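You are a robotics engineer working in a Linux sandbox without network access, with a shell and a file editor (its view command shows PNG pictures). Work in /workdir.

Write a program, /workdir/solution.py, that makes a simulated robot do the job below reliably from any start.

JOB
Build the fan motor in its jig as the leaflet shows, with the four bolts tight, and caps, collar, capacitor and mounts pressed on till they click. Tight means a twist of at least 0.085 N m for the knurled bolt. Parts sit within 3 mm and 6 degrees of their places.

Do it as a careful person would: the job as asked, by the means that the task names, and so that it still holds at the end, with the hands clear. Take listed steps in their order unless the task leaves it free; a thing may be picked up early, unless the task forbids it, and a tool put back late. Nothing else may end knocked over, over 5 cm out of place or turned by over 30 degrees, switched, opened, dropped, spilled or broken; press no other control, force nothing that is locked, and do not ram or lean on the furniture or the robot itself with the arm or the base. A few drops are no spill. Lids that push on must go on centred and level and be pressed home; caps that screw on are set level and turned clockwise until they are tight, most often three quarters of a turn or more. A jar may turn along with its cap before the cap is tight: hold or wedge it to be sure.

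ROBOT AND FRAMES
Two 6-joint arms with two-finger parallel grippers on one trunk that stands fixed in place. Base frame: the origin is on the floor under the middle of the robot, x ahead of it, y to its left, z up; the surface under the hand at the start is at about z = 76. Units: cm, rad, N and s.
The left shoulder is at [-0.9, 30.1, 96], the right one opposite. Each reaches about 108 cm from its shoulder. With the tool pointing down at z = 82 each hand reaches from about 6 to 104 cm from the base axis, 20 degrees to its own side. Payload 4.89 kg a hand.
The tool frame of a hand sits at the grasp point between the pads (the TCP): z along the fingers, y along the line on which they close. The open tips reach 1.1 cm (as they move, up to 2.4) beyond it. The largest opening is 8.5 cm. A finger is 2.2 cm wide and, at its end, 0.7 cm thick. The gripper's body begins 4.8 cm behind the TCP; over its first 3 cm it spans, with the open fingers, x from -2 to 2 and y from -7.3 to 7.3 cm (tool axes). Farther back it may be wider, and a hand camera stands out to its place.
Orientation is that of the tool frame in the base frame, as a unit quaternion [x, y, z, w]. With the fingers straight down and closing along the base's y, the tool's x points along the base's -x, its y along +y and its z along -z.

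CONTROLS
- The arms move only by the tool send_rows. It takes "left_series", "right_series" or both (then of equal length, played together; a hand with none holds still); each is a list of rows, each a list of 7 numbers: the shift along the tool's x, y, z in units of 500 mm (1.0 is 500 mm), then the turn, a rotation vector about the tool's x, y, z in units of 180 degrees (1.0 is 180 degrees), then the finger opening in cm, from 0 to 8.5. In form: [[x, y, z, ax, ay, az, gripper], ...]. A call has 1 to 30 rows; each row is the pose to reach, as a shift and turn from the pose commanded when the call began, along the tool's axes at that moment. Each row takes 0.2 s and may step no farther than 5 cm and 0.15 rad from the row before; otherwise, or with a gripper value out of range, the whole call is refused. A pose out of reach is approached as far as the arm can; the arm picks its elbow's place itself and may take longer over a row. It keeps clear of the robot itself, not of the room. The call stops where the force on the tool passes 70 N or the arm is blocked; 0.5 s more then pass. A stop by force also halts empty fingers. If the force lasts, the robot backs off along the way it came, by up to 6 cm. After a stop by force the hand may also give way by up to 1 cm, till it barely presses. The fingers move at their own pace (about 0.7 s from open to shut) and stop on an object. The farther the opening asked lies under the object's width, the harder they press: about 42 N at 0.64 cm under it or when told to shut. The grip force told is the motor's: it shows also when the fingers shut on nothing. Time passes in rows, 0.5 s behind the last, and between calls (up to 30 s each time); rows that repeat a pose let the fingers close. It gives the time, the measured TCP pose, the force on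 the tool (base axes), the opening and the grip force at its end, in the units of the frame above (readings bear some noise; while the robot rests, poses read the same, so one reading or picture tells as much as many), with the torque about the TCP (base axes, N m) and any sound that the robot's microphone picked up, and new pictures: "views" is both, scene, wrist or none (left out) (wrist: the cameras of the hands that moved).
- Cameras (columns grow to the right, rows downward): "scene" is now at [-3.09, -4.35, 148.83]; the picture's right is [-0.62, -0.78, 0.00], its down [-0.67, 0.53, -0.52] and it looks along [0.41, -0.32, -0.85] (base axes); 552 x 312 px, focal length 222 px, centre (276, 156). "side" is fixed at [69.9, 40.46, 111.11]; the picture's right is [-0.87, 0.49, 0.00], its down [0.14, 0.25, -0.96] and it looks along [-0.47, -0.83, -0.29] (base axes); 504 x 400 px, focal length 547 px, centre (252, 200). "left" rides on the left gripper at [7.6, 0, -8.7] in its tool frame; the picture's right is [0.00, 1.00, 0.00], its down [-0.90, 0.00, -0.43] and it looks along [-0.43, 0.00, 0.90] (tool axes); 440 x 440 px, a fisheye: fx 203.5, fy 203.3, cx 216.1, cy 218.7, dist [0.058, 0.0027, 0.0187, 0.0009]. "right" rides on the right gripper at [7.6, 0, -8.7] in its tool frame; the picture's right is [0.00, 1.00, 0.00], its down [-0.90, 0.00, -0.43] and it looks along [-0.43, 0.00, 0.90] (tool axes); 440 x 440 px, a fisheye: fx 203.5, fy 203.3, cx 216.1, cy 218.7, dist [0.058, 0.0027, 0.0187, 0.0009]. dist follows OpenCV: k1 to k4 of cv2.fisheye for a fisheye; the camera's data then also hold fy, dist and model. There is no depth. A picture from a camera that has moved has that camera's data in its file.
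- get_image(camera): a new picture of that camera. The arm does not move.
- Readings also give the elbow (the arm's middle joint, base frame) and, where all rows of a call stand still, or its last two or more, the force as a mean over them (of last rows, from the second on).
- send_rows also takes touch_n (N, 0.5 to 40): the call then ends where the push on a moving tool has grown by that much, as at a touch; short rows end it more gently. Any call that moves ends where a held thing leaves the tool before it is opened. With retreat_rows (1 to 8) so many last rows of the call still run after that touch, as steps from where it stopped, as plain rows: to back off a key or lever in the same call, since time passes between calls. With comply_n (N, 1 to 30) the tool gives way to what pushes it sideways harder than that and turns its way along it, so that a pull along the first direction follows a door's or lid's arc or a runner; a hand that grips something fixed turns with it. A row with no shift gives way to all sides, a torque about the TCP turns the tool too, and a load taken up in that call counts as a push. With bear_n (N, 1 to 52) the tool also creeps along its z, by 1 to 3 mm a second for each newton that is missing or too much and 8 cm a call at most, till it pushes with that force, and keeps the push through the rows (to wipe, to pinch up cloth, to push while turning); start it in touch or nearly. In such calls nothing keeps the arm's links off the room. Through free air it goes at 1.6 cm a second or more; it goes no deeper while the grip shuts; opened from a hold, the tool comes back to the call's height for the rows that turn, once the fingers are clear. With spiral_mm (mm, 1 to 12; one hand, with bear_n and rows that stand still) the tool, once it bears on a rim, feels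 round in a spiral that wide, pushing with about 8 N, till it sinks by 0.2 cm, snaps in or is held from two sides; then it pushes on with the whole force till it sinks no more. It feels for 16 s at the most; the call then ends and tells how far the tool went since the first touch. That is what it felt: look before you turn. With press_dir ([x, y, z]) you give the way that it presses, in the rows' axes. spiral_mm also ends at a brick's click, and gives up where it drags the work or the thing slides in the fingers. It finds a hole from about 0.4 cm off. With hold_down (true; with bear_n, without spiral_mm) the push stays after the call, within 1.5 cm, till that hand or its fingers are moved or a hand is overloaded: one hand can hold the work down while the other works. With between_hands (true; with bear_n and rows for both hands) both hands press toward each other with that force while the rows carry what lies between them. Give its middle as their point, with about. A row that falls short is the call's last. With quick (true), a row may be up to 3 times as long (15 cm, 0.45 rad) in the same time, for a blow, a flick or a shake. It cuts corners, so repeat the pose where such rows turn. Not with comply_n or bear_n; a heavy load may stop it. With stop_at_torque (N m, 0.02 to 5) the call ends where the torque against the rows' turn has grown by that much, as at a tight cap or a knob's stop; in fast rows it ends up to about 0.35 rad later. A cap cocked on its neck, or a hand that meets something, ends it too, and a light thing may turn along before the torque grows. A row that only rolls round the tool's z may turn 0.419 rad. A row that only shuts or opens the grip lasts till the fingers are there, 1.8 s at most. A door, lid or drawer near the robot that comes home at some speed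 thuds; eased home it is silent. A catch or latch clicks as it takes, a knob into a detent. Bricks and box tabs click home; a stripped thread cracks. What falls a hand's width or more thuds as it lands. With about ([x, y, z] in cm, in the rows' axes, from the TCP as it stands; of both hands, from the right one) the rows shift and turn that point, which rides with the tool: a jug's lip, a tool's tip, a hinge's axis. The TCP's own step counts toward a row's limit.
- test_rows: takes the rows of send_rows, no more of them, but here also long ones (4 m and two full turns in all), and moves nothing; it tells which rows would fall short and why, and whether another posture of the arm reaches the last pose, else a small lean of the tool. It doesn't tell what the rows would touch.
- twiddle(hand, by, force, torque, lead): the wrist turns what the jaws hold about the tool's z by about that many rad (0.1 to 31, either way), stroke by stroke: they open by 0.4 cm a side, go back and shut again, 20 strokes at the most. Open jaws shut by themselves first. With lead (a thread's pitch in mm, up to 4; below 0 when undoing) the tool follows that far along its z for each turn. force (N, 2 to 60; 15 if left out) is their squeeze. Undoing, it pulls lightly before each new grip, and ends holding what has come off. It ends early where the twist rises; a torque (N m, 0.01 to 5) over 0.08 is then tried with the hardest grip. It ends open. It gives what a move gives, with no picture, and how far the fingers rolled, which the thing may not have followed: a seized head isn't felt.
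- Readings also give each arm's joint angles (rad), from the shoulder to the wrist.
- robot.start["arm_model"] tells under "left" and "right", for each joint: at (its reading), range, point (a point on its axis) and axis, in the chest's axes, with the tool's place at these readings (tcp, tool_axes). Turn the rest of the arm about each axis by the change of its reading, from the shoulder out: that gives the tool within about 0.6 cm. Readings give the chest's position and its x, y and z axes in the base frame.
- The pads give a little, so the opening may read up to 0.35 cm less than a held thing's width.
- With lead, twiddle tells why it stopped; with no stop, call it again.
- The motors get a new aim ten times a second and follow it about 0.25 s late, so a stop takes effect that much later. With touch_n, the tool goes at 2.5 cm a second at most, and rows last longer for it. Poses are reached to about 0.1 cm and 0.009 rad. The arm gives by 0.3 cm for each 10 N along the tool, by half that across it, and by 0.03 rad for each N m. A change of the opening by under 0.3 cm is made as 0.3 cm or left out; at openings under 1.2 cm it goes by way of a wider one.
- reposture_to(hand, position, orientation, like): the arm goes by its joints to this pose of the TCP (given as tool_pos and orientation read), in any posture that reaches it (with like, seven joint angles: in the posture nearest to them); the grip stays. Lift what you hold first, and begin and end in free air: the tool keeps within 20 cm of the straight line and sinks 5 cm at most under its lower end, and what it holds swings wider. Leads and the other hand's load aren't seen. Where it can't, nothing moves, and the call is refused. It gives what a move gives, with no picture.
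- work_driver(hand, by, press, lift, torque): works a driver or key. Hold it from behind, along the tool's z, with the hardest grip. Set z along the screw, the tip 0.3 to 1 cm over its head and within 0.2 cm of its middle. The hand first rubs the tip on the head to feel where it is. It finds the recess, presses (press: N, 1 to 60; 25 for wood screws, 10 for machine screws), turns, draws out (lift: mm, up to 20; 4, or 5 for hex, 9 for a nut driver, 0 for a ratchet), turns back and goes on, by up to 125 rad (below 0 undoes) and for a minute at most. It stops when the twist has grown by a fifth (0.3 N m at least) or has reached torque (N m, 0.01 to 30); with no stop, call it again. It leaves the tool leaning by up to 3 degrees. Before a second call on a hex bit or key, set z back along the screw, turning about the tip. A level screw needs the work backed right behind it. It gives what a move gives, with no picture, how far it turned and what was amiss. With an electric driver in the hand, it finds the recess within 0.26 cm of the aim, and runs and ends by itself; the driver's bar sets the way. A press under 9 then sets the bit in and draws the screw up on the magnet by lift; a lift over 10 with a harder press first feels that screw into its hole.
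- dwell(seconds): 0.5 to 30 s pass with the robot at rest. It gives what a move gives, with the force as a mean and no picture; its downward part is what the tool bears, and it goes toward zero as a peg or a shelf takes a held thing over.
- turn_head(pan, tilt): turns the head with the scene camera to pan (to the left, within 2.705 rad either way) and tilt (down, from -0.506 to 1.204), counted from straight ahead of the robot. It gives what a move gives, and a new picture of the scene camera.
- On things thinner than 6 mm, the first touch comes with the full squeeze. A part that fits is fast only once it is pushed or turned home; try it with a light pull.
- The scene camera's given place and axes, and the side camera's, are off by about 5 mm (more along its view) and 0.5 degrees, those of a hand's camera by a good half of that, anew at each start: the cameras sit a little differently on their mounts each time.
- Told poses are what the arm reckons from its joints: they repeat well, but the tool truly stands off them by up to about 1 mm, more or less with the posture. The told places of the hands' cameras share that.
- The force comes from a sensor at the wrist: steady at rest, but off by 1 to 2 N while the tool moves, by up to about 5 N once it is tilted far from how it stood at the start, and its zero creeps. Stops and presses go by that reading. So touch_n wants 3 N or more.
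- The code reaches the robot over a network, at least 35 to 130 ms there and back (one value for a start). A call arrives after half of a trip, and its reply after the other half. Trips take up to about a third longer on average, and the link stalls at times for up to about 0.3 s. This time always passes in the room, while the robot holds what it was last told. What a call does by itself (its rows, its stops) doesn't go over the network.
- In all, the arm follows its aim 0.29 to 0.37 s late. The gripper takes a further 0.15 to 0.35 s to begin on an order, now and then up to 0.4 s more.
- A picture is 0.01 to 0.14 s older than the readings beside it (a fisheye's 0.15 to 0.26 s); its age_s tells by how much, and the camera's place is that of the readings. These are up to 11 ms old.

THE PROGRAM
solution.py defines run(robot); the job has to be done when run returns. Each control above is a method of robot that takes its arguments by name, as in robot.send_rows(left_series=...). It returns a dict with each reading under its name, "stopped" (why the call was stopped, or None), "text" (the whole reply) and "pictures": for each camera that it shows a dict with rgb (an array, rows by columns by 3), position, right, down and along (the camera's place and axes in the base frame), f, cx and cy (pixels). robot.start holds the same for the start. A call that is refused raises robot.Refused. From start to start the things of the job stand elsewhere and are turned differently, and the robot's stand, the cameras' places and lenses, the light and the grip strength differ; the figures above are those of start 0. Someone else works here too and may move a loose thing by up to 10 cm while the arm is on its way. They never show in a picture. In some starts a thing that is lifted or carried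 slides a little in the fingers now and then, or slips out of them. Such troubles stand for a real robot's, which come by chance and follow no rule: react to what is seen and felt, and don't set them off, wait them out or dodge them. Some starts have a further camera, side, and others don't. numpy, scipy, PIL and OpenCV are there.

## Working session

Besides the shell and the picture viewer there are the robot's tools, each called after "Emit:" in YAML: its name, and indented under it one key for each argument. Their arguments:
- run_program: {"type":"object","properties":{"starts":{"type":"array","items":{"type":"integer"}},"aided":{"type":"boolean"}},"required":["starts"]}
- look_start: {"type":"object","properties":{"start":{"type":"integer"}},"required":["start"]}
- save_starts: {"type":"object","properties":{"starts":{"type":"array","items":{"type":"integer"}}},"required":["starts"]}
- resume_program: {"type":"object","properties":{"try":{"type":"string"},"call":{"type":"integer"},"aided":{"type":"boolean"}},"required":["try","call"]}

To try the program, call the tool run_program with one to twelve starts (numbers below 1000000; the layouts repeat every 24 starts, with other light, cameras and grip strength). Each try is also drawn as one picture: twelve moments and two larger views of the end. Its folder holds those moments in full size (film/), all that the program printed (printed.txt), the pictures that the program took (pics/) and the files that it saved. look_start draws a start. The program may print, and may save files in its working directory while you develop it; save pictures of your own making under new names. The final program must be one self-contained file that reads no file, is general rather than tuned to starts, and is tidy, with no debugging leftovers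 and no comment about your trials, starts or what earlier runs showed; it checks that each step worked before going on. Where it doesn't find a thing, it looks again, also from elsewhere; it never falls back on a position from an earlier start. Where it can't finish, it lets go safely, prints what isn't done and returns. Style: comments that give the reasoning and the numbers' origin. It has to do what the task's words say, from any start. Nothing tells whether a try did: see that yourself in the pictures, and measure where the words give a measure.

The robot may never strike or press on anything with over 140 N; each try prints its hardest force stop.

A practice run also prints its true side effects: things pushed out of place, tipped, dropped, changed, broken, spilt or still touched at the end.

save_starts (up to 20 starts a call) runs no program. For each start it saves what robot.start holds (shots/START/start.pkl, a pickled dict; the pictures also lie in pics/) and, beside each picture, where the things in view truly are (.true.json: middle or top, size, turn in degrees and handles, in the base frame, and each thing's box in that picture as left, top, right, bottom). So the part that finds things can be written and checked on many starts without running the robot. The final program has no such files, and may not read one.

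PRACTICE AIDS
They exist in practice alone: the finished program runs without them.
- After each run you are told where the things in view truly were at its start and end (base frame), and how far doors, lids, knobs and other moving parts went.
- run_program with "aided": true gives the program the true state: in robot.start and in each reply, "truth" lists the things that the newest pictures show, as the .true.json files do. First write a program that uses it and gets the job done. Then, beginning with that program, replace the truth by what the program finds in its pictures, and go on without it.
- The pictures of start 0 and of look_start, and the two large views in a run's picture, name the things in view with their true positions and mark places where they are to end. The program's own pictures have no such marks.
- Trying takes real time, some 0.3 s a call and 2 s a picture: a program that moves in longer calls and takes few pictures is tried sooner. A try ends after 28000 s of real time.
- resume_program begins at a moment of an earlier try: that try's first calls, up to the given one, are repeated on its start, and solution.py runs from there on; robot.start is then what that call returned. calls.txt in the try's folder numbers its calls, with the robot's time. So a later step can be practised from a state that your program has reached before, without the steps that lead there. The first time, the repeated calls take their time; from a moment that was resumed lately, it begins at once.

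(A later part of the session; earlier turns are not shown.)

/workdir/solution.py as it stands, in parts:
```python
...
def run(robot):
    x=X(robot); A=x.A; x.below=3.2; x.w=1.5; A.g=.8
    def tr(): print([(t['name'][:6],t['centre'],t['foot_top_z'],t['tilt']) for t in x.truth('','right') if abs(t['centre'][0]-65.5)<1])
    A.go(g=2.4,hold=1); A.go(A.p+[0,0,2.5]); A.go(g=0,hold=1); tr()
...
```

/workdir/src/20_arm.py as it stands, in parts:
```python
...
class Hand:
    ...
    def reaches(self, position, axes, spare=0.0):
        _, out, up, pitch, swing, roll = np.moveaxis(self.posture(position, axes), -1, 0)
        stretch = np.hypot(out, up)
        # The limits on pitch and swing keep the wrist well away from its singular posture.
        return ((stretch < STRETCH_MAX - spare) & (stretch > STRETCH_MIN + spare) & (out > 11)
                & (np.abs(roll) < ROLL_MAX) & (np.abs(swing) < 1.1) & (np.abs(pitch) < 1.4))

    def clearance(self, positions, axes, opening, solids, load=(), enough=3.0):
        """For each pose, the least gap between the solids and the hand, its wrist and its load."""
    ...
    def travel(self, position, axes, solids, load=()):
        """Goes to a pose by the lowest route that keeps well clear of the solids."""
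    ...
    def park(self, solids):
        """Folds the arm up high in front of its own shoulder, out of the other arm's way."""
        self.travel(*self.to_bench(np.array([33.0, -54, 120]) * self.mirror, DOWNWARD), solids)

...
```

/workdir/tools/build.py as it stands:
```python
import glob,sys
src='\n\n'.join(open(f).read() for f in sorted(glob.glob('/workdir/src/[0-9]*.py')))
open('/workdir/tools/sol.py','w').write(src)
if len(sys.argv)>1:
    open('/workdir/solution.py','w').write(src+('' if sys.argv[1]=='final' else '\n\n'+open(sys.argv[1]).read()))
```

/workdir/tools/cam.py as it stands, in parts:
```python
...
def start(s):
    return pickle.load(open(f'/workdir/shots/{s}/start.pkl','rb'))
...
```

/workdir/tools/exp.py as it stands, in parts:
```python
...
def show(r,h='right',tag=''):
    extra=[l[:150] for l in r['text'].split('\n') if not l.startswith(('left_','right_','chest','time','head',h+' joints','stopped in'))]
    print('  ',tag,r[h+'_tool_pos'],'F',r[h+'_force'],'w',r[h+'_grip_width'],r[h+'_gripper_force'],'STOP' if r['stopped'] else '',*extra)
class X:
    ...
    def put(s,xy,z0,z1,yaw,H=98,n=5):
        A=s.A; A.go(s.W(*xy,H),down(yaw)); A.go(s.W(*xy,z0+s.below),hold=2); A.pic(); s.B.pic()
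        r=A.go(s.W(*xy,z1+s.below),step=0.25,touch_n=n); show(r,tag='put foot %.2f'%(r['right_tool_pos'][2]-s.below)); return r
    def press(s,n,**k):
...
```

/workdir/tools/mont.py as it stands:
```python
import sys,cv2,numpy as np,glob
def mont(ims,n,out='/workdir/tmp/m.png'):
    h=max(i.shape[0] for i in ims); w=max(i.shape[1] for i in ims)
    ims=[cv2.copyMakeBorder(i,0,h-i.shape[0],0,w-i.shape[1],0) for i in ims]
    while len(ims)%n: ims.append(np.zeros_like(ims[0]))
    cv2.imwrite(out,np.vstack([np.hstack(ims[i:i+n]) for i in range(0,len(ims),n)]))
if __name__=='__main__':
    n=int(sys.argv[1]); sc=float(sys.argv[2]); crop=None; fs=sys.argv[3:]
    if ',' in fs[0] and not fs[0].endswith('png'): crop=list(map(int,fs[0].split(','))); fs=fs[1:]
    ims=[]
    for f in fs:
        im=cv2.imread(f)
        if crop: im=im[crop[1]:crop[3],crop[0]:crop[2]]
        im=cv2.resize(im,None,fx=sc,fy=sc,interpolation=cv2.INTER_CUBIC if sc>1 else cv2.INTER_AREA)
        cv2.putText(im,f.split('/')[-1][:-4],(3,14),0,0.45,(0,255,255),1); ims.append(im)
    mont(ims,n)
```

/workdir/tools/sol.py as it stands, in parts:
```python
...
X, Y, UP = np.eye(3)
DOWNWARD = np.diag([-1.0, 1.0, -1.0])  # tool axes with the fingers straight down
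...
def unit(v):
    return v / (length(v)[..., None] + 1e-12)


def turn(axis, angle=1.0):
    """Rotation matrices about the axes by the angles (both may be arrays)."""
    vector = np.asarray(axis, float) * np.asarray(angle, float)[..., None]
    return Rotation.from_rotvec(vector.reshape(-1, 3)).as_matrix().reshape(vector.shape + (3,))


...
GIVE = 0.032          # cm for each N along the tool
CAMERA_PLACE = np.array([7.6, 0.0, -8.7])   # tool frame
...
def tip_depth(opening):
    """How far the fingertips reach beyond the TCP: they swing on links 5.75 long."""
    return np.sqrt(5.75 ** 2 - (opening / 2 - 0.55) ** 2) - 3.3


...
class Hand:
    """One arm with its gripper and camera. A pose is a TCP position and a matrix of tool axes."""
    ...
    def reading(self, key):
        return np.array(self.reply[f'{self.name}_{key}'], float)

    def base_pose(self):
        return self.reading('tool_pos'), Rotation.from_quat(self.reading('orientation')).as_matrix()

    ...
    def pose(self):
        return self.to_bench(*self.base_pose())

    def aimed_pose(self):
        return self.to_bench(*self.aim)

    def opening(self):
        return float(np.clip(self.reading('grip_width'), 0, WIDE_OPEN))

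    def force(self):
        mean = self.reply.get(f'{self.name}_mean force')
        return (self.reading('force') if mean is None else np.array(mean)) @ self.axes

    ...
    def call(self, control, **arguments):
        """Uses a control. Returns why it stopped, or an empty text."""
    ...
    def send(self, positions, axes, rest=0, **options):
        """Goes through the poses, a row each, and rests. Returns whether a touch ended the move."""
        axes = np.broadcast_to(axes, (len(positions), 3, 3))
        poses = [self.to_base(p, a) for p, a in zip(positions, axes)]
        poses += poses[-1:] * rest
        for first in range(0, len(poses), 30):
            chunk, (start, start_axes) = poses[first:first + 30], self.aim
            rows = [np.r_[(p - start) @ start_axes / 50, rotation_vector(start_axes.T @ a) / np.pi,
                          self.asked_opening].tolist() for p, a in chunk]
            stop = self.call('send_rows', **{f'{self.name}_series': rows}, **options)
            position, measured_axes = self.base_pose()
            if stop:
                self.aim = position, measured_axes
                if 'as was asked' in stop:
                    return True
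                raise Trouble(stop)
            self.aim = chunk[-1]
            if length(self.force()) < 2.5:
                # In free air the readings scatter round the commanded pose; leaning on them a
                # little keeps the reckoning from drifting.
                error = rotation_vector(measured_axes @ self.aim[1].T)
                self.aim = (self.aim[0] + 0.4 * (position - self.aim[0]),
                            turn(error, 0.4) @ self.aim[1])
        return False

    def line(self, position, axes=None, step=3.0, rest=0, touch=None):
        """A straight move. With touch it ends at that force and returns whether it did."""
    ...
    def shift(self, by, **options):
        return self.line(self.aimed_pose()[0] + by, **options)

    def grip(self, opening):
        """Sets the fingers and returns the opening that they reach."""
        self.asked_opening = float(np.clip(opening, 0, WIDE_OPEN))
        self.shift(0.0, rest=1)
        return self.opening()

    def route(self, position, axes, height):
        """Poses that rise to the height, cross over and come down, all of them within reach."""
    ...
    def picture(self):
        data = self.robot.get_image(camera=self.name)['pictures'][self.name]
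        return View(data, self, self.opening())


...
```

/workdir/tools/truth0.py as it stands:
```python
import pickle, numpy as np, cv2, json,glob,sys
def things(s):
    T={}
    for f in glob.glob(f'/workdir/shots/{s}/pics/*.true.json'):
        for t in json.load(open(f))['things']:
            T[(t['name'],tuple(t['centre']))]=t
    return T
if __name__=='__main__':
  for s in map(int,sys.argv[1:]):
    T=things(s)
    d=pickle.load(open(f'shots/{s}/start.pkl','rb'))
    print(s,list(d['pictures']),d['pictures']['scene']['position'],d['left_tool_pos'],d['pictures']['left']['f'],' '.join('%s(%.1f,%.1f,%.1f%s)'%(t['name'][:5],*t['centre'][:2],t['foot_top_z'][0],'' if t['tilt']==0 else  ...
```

View /workdir/tmp/leaflet.png

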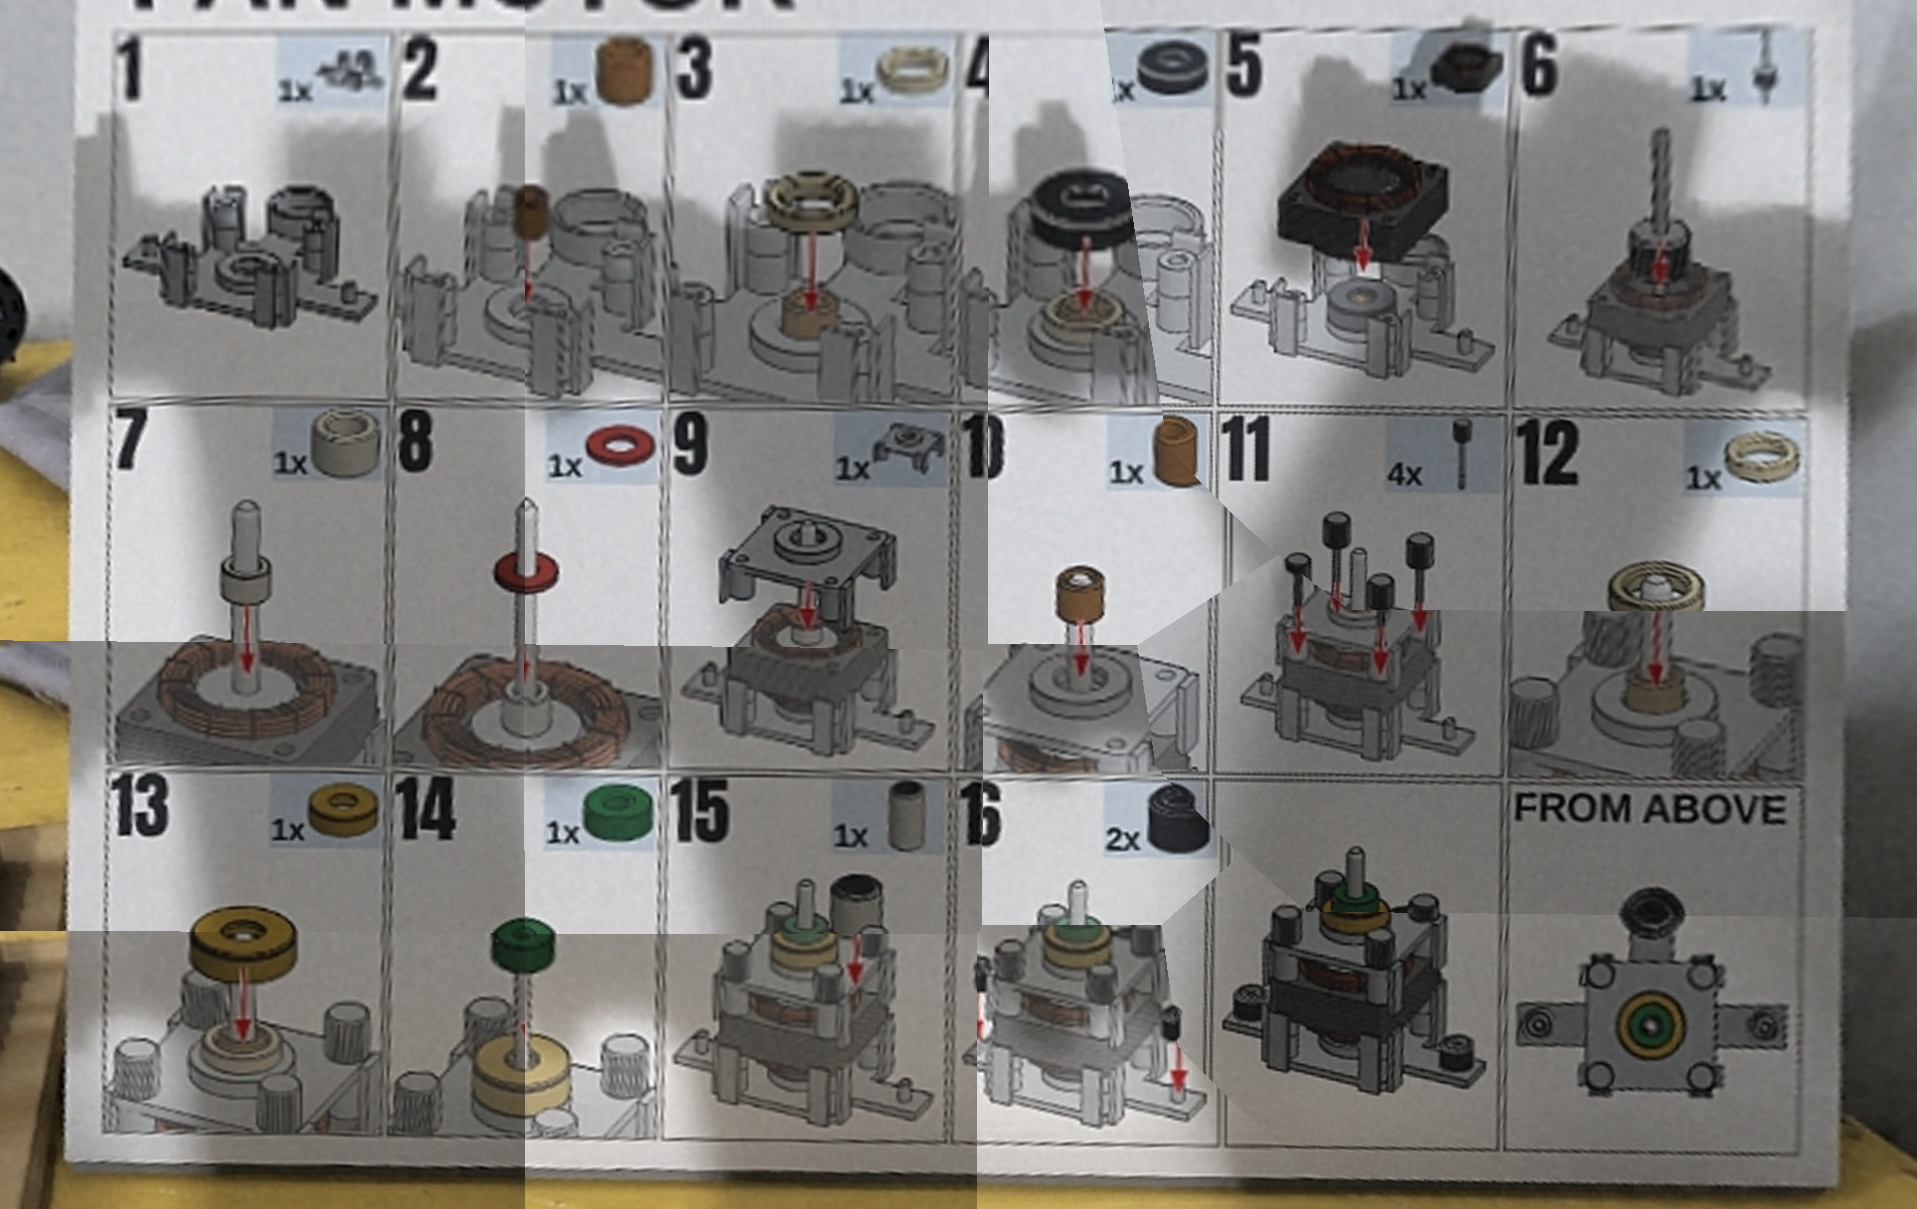

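```bash
cd /workdir && ls runs runs/009_start19 runs/009_start19/pics | head -120; python3 tools/mont.py 2 1.5 start0/pics/000_scene.png start0/pics/000_side.png start0/pics/000_left.png start0/pics/000_right.png
```

```text
runs:
002_start1
005_start14
006_start14
007_start0
007_start14
008_start0
009_start19
010_start19
011_start19
012_start19

runs/009_start19:
cal_right.npy
calls.txt
film
film.png
pics
printed.txt
solution.py

runs/009_start19/pics:
000_left.json
000_left.png
000_right.json
000_right.png
000_scene.json
000_scene.png
000_side.json
000_side.png
007_right.json
007_right.png
009_right.json
009_right.png
015_right.json
015_right.png
016_left.json
016_left.png
022_right.json
022_right.png
023_left.json
023_left.png
029_right.json
029_right.png
031_right.json
031_right.png
036_right.json
036_right.png
038_left.json
038_left.png
044_right.json
044_right.png
045_left.json
045_left.png
050_right.json
050_right.png
052_right.json
052_right.png
060_right.json
060_right.png
061_left.json
061_left.png
073_right.json
073_right.png
074_left.json
074_left.png
080_right.json
080_right.png
082_right.json
082_right.png
091_right.json
091_right.png
092_left.json
092_left.png
098_right.json
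098_right.png
099_left.json
099_left.png
105_right.json
105_right.png
107_right.json
107_right.png
115_right.json
115_right.png
117_left.json
117_left.png
125_right.json
125_right.png
126_left.json
126_left.png
132_right.json
132_right.png
134_right.json
134_right.png
139_right.json
139_right.png
140_left.json
140_left.png
146_right.json
146_right.png
147_left.json
147_left.png
151_right.json
151_right.png
153_right.json
153_right.png
158_right.json
158_right.png
159_left.json
159_left.png
165_right.json
165_right.png
166_left.json
166_left.png
170_right.json
170_right.png
173_right.json
173_right.png
180_right.json
180_right.png
```

View /workdir/tmp/m.png

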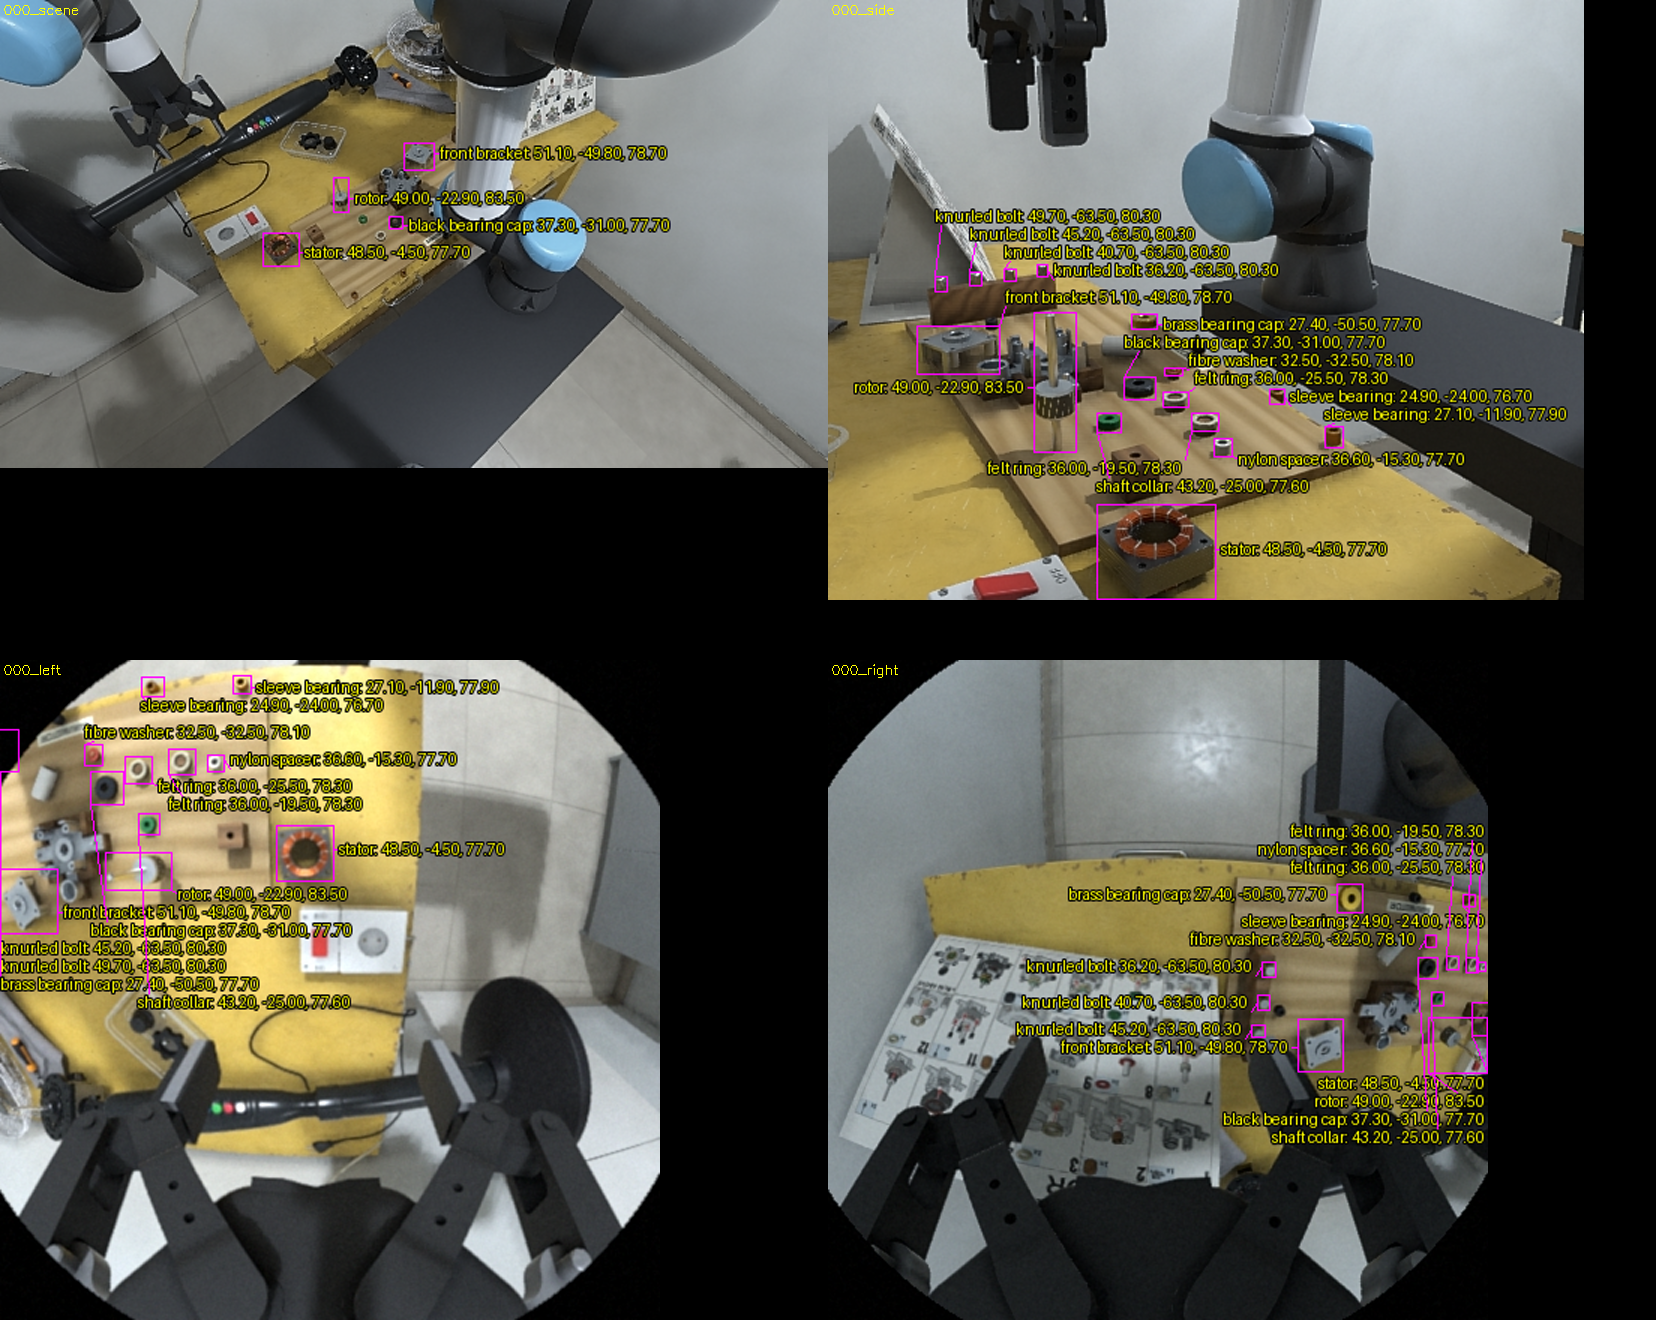

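```bash
cd /workdir && cat > tools/lay.py <<'EOF'
import sys,glob,json,numpy as np
sys.path.insert(0,'/workdir/tools')
from truth0 import things
from scipy.spatial.transform import Rotation as Rot
def allthings(l):
    T={}
    for s in range(l,200,24):
        T.update(things(s))
    return list(T.values())
def bench(ts):
    f=[t for t in ts if 'felt' in t['name']]
    b=[t for t in ts if 'bolt' in t['name']]
    if len(f)==2:
        yaw=np.radians(f[0]['yaw']+90); R=Rot.from_euler('z',yaw).as_matrix()
        return np.mean([t['centre'] for t in f],0)-R@[-8.5,15.5,1.1],yaw
    yaw=np.radians(b[0]['yaw']+90); R=Rot.from_euler('z',yaw).as_matrix()
    assert len(b)==4
    o=np.mean([t['centre'] for t in b],0)-R@[-1.5,-25.5,0]; o[2]=77.2
    return o,yaw
if __name__=='__main__':
    for l in range(24):
        ts=allthings(l)
        try:o,yaw=bench(ts)
        except Exception as e: print(l,'?'); continue
        R=Rot.from_euler('z',yaw).as_matrix()
        print(l,o.round(1)[:2],round(np.degrees(yaw)),' '.join('%s(%.0f,%.0f%s)'%(t['name'][:3]+t['name'].split()[-1][0],*((t['centre']-o)@R)[:2],'' if t['tilt']==0 else ' T%d'%t['tilt']) for t in sorted(ts,key=lambda t:t['name']) if not any(k in t['name'] for k in ('felt','bolt','washer'))))
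EOF
python3 tools/lay.py; python3 - <<'EOF'
import cv2
im=cv2.imread('/workdir/tmp/leaflet.png')
a=cv2.resize(im[770:1140,940:1800],None,fx=2,fy=2,interpolation=cv2.INTER_CUBIC)
cv2.imwrite('/workdir/tmp/m.png',a)
EOF
```

```text
0 [ 44.5 -38. ] 0 blac(-7,7) brac(-17,-12) frob(7,-12) nyls(-8,23) rotr(4,15) shac(-1,13) sleb(-20,14) sleb(-17,26) stas(4,34)
1 [65.4  4.6] 45 blac(-16,-4) brac(-19,-13 T46) frob(10,-19 T10) frob(10,-19 T10) nyls(-12,21) nyls(-12,21) rotr(9,27) shac(-2,-17) shac(-2,-17) sleb(-6,6) sleb(-18,11) sleb(-5,6) stas(1,35) stas(2,35)
2 [76.   8.2] 45 blac(-11,-2) brac(-3,8) frob(8,-19 T12) nyls(-14,23) rotr(10,22) shac(-18,-21) sleb(-2,-9) sleb(-3,14) stas(5,15)
3 [65.4 11.7] 45 blac(-13,31 T24) brac(-16,11) frob(5,-13) nyls(-16,-3) rotr(6,26) shac(-18,-26) sleb(-5,5) sleb(-4,24) stas(4,12)
4 [72.5 18.8] 45 blac(-3,21) brac(-10,0) frob(6,-17) nyls(-19,27) rotr(2,31) shac(-1,10) sleb(-18,-7) sleb(-1,16) stas(9,19)
5 [72.5 11.7] 45 blac(-14,25) brac(-9,-12) frob(7,-14) nyls(-14,12) rotr(9,23) shac(-20,-2 T90) sleb(-8,3) sleb(-19,17) stas(5,12)
6 [72.5 -2.4] 45 blac(-15,30 T42) brac(-16,-26) frob(6,-12) nyls(-20,21 T90) rotr(5,25) shac(-20,-3 T90) shac(-20,-3 T90) sleb(-18,10) sleb(-6,-10) stas(4,11) stas(4,11)
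7 [69. -6.] 45 blac(-13,11) brac(-9,-7) frob(6,-16) nyls(-13,-4) rotr(5,23) shac(-9,3) sleb(-5,17) sleb(-13,23) stas(2,15)
8 [79.6 -2.4] 45 blac(1,17) brac(-4,-12) frob(6,-18) nyls(-3,11) rotr(1,35) shac(-17,-7) sleb(-10,-11) sleb(-15,-2) stas(9,18)
9 [76.   8.2] 45 blac(-4,7) brac(-15,11) frob(7,-17) nyls(-20,-4 T90) rotr(2,15) shac(-17,-15) sleb(-19,22 T90) sleb(-9,4) stas(4,33)
10 [79.6 11.7] 45 blac(-11,2) brac(-6,-3) frob(6,-19) nyls(-18,30) rotr(4,26) shac(-16,-23) sleb(-14,-4) sleb(-13,-9) stas(8,13)
11 [79.6 -2.4] 45 blac(-17,19) brac(-17,-2) frob(3,-19) nyls(-1,17) rotr(11,3) shac(-4,-20) sleb(-4,25) sleb(-5,30) stas(7,32 T14)
12 [76.   8.2] 45 blac(-4,29) brac(-9,-12) frob(3,-15) nyls(-5,14) rotr(9,20) shac(-1,13) sleb(-2,8) sleb(-1,21) stas(8,30 T19)
13 [79.6 11.7] 45 blac(-18,31 T24) brac(-4,6) frob(2,14) nyls(-18,20) rotr(5,22) shac(-15,1) sleb(-2,23) sleb(-20,5) stas(3,31 T15)
14 [84.5  2. ] 0 blac(-11,27) brac(-16,14) frob(7,-14) nyls(-17,24) rotr(2,30) shac(-4,-19) sleb(-15,-9) sleb(-15,7) stas(9,24)
15 [69.  15.2] 45 blac(-7,30 T25) brac(-18,12) frob(6,-19) nyls(-16,-4) rotr(1,32) shac(-18,4) sleb(-11,-21) sleb(-18,26) stas(8,15)
16 [69.   8.2] 45 blac(-18,17) brac(-15,-24) frob(6,-14) nyls(-18,6) rotr(8,22) shac(-16,-1) sleb(-8,32 T180) sleb(-5,-7) stas(8,14)
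17 [76.  15.3] 45 blac(-16,19) brac(-6,-18) frob(3,-17) nyls(-2,10) rotr(3,33) shac(-13,-27) sleb(-18,31 T90) sleb(1,20) stas(8,16)
18 [65.4  4.6] 45 blac(-11,27) brac(-8,-11) frob(7,12) nyls(1,14) rotr(8,32) shac(-19,-14 T44) sleb(-5,17) sleb(-16,1) stas(7,23)
19 [65.4  4.6] 45 blac(-1,16) brac(-7,-11) frob(4,-11) nyls(-13,17) rotr(9,28) shac(-8,-0) sleb(-15,-6) sleb(-8,7) stas(9,17)
20 [79.6  4.6] 45 blac(-19,19 T39) brac(-5,7) frob(8,-16 T14) nyls(-10,25) rotr(10,15) shac(-4,-7) sleb(-6,23) sleb(-3,26) stas(6,32 T5)
21 [76.  15.3] 45 blac(-18,29 T30) brac(-17,-10) frob(4,-17) nyls(-18,14) rotr(20,21 T92) rouc(-16,2 T90) shac(-18,-16) sleb(-4,11) sleb(-3,21) stas(3,12)
22 [76.   8.2] 45 blac(-8,30 T35) brac(-13,-18) frob(3,-15) nyls(-2,30) rotr(6,29) shac(-17,-12) sleb(-3,11) sleb(-9,-3) stas(8,19)
23 ?
```

View /workdir/tmp/m.png

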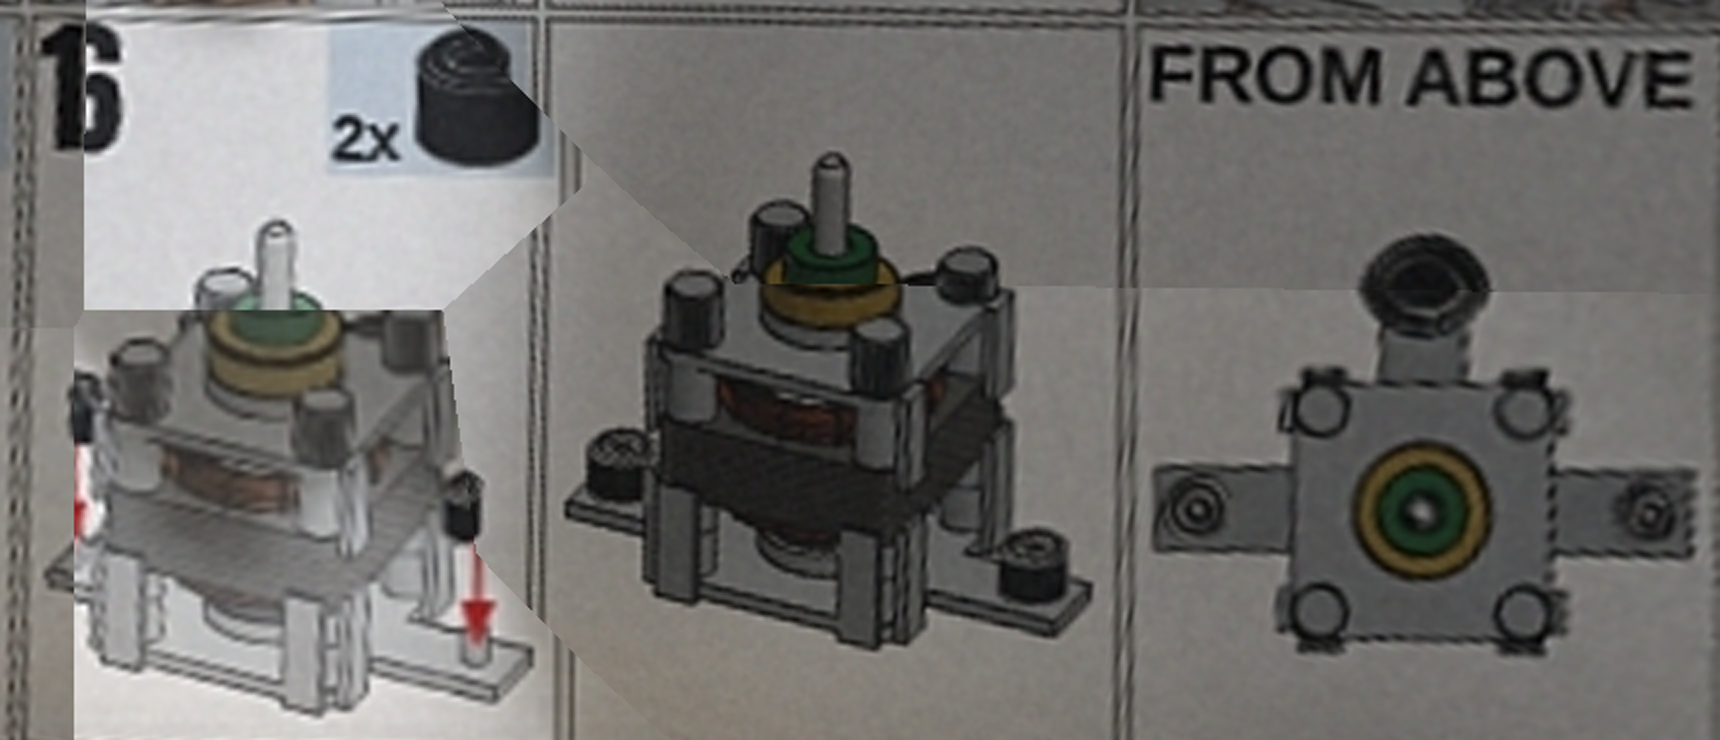

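```bash
cd /workdir && cat > tools/aid.py <<'EOF'
import sys; sys.path.insert(0,'/workdir/tools')
from sol import *
import lay
def down(yaw=0.): return turn(UP,yaw)@DOWNWARD
def extra(r,h):
    return [l[:260] for l in r['text'].split('\n') if not l.startswith(('left_','right_','chest','time','head',h+' joints','stopped in','truth'))]
class A:
    def __init__(s,robot,l):
        s.r=robot; s.o,s.yaw=lay.bench(lay.allthings(l)); s.Rb=turn(UP,s.yaw)
        if 'right_tool_pos' not in robot.start: robot.start.update(robot.dwell(seconds=0.5))
        s.R,s.L=Hand(robot,'right'),Hand(robot,'left')
        for h in (s.R,s.L):
            h.origin,h.axes=s.o,s.Rb; h.asked_opening=h.opening()-(1.0 if h.reading('gripper_force')>5 else 0); h.asked_opening=max(0,h.asked_opening)
        s.h=s.R
    def show(s,tag=''):
        h=s.h; print('  ',tag,h.pose()[0].round(2),'F',h.force().round(1),'T',h.reading('ft_torque'),'w',h.opening(),h.reading('gripper_force'),*extra(h.reply,h.name))
    def truth(s,name,cam=None):
        out=[]
        for t in s.r.get_image(camera=cam or s.h.name)['truth']:
            if name in t['name']:
                t['c']=(t['centre']-s.o)@s.Rb; t['z']=np.array(t['foot_top_z'])-77.2; out.append(t)
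        return out
    def rep(s,name):
        for t in s.truth(name):
            if np.hypot(*t['c'][:2])<7: print('   TRUE',t['name'],t['c'].round(2),t['z'].round(1),t['tilt'],t['yaw'],t['size'])
        s.L.picture()
    def go(s,p,ax=None,H=19):
        h=s.h; ax=h.aimed_pose()[1] if ax is None else ax
        way,wa=h.route(np.array(p,float),ax,H); h.send(way[3::3],wa[3::3],rest=2)
    def pick(s,t,w,tip,yaw,sq=0.7,H=19):
        h=s.h; c=t['c']; print('pick',t['name'],c.round(2))
        h.asked_opening=min(8.5,w+1.2); z=tip+tip_depth(w)
        s.go([c[0],c[1],z+3],down(yaw),H); h.picture(); h.shift(-3*UP,rest=2); h.picture()
        h.grip(w-sq); s.show('grip'); h.picture(); h.line(np.r_[c[:2],H],rest=2); s.show('lift'); h.picture()
        s.below=z-t['z'][0]; s.w=w
    def put(s,xy,z0,z1,yaw,H=19,n=5):
        h=s.h; s.go([*xy,z0+s.below],down(yaw),H); h.picture(); s.L.picture()
        h.line(np.r_[xy,z1+s.below],step=0.25,touch=n); s.show('put foot %.2f'%(h.pose()[0][2]-s.below))
    def press(s,n,**k):
        h=s.h; h.call('send_rows',**{h.name+'_series':[[0]*6+[h.asked_opening]]*8},bear_n=n,**k)
        p,a=h.base_pose(); h.aim=(p-GIVE*h.force()[2]*UP,a); s.show('press %g tip %.2f'%(n,h.pose()[0][2]-tip_depth(h.opening())))
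    def rel(s,name,up=3):
        h=s.h; h.line(h.pose()[0]); h.grip(s.w+0.8); h.shift(up*UP,rest=2); s.rep(name)
    def look(s,h,P,ax,dist,H=25):
        p=np.array(P,float)-ax@(CAMERA_PLACE+dist*unit(np.array([-0.6,0,0.8])))
        way,wa=h.route(p,ax,H); h.send(way[3::3],wa[3::3],rest=2); return h.picture()
    def first(s,name,l,k=0):
        t=[t for t in lay.allthings(l) if name in t['name']][k]
        t['c']=(t['centre']-s.o)@s.Rb; t['z']=np.array(t['foot_top_z'])-77.2; return t
EOF
python3 tools/build.py; cat runs/009_start19/solution.py; cat runs/012_start19/solution.py; python3 tools/mont.py 2 1.5 shots/7/pics/*.png
```

```text
import sys; sys.path.insert(0,'/workdir/tools')
from exp import *
def run(robot):
    x=X(robot); A=x.A; T=robot.start['truth']; y0=x.yaw
    g=lambda n,i=0:[t for t in T if n in t['name']][i]
    def obs(on):
        R=down(-0.6,-1.35)
        x.B.go([35,45,110],R)
        if on: x.B.go(x.W(0,0,89)+[-13*.825,13*.565,5],R)
    obs(1)
    x.pick(g('sleeve',0),1.5,77.95,y0+1.57); x.put((0,0),80.3,78.5,y0); x.rel('sleeve')
    obs(0); x.pick(g('felt',0),2.5,78.1,y0+1.57,sq=.3); x.put((0,0),81,79.5,y0); x.rel('felt')
    x.pick(g('black'),3.3,77.35,y0); A.go(x.W(0,0,98)); obs(1); x.put((0,0),81.2,79.5,y0)
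    for n in (10,20,30,45): x.press(n)
    x.rel('black'); obs(0)
    t=g('stator'); ya=np.radians((t['yaw']-0)%90)
    x.pick(t,6.2,78.9,ya); A.go(x.W(0,0,98)); obs(1); x.put((0,0),82,80,y0); x.rel('stator'); obs(0)
    x.pick(g('rotor'),0.8,86.5,y0,H=99); A.go(x.W(0,0,99)); obs(1); x.put((0,0),85,77,y0,H=99); x.rel('rotor'); obs(0)
    x.pick(g('nylon'),1.5,77.4,y0); x.put((0,0),91.5,85,y0); x.rel('nylon')
    x.pick(g('fibre'),1.9,77.8,y0,sq=.3); x.put((0,0),91.5,85,y0); x.rel('fibre')
    t=g('front'); print(t); ya=np.radians((t['yaw']+45)%180-45)
    x.pick(t,6.2,78.6,ya); A.go(x.W(0,0,98)); obs(1); x.put((0,0),90,82,y0-np.pi/2); x.rel('front')
    x.pick(g('sleeve',1),1.5,77.95,y0+1.57); x.put((0,0),91.5,84,y0); x.rel('sleeve')
    A.go(x.W(-10,0,100),hold=2)
    print([(t['name'],t['centre'],t['size']) for t in x.truth('','right') if t['name'] not in [u['name'] for u in T]])
import sys; sys.path.insert(0,'/workdir/tools')
from exp import *
def run(robot):
    x=X(robot); A=x.A; x.below=3.2; x.w=1.5; A.g=.8
    def tr(): print([(t['name'][:6],t['centre'],t['foot_top_z'],t['tilt']) for t in x.truth('','right') if abs(t['centre'][0]-65.5)<1])
    A.go(g=2.4,hold=1); A.go(A.p+[0,0,2.5]); A.go(g=0,hold=1); tr()
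    x.below=2.43+1.4
    show(A.go(A.p-[0,0,3],touch_n=3,step=.2))
    for n in (4,7,10,13,16,20,30,40): x.press(n,comply_n=1); tr()
    A.go(A.p+[0,0,3]); tr()
    T=x.truth('','right'); y0=x.yaw
    g=lambda n,i=0:[t for t in T if n in t['name']][i]
    x.pick(g('felt',0),2.5,78.1,y0+1.57,sq=.3); x.put((0,0),81,79.5,y0); x.rel('felt')
    x.pick(g('black'),3.3,77.45,y0,sq=2); x.put((0,0),81.2,79.5,y0)
    for n in (5,10,15,20,25,30,40): x.press(n); tr()
```

View /workdir/tmp/m.png

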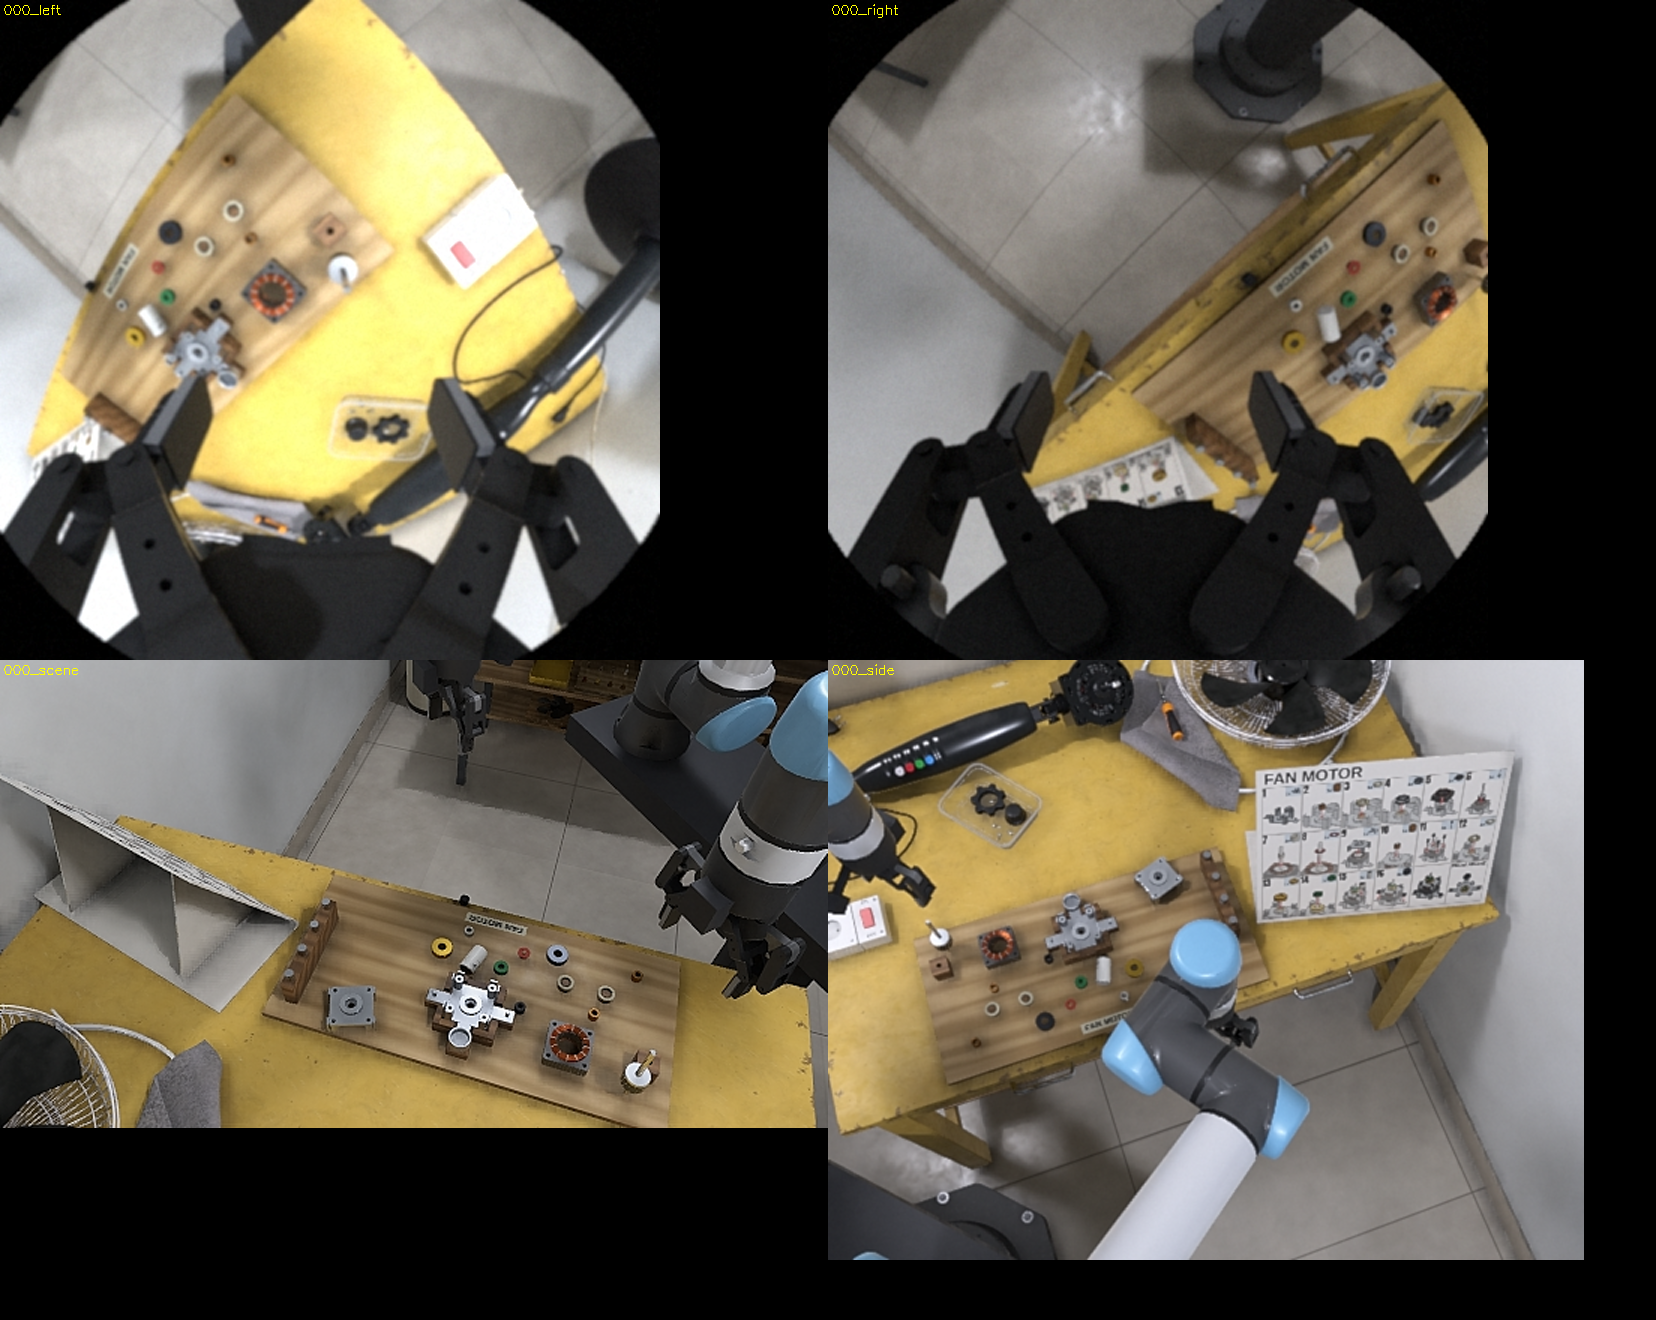

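```bash
cd /workdir && cat > solution.py <<'EOF'
import sys; sys.path.insert(0,'/workdir/tools')
from aid import *
def observer(x):
    best=None
    for az in np.radians(np.arange(-20,50,10)):
        for tilt in (0.7,0.6,0.5,0.4,0.3,0.2):
            ax=down(az+np.pi)@turn(Y,-tilt)
            p=np.array([0,0,7.])-ax@(CAMERA_PLACE+21*unit(np.array([-0.6,0,0.8])))
            if x.L.reaches(p,ax,0.5) and x.L.clearance(p[None],ax,8.5,FIXTURES)[0]>1.5:
                if best is None or tilt>best[0]: best=(tilt,az,p,ax)
    print('observer',best and best[:3]); return best
def run(robot):
    x=A(robot,7); h=x.h; g=lambda n,k=0:x.first(n,7,k)
    x.L.park(FIXTURES)
    for P in [(-8,-3,0),(-18,-3,0),(-2,7,0)]:
        x.look(h,P,down(0),20)
        print([(t['name'],t['c'].round(1),t['size'],t['tilt'],t['yaw']) for t in x.truth('') if 'capac' in t['name'] or 'mount' in t['name']])
    x.pick(g('sleeve',0),1.5,0.75,1.57); x.put((0,0),3.1,1.3,0); x.press(6); x.rel('sleeve',2)
    h.grip(0); h.shift(-3*UP,touch=3,step=.2); x.press(25,comply_n=1); h.shift(3*UP); x.rep('sleeve')
    x.pick(g('felt',0),2.5,0.9,1.57,sq=.3); x.put((0,0),3.8,2.3,0); x.rel('felt')
    x.pick(g('black'),3.3,0.25,0,sq=2); x.put((0,0),4,2.3,0)
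    for n in (10,20): x.press(n,comply_n=1)
    x.rel('black',2); h.grip(1.3); h.shift(-3*UP,touch=3,step=.2); x.press(40,comply_n=1); h.shift(3*UP); x.rep('black')
    t=g('stator'); ya=np.radians((t['yaw']-45-45)%90+45)
    x.pick(t,6.2,1.7,ya); x.put((0,0),4.8,2.8,0); x.rel('stator')
    t=g('rotor')
    for a in (-0.8,0.3): x.look(h,(*t['c'][:2],6),down(a)@turn(Y,0.),22)
    x.pick(t,0.8,9.3,0,H=22)
    b=observer(x)
    if b: x.L.travel(b[2],b[3],FIXTURES)
    x.put((0,0),7.5,-0.5,0,H=22); x.rel('rotor',6)
    x.pick(g('nylon'),1.5,0.2,0,H=21); x.put((0,0),14.3,6,0,H=21); x.rel('nylon',9)
EOF
```

```text
(no output)
```

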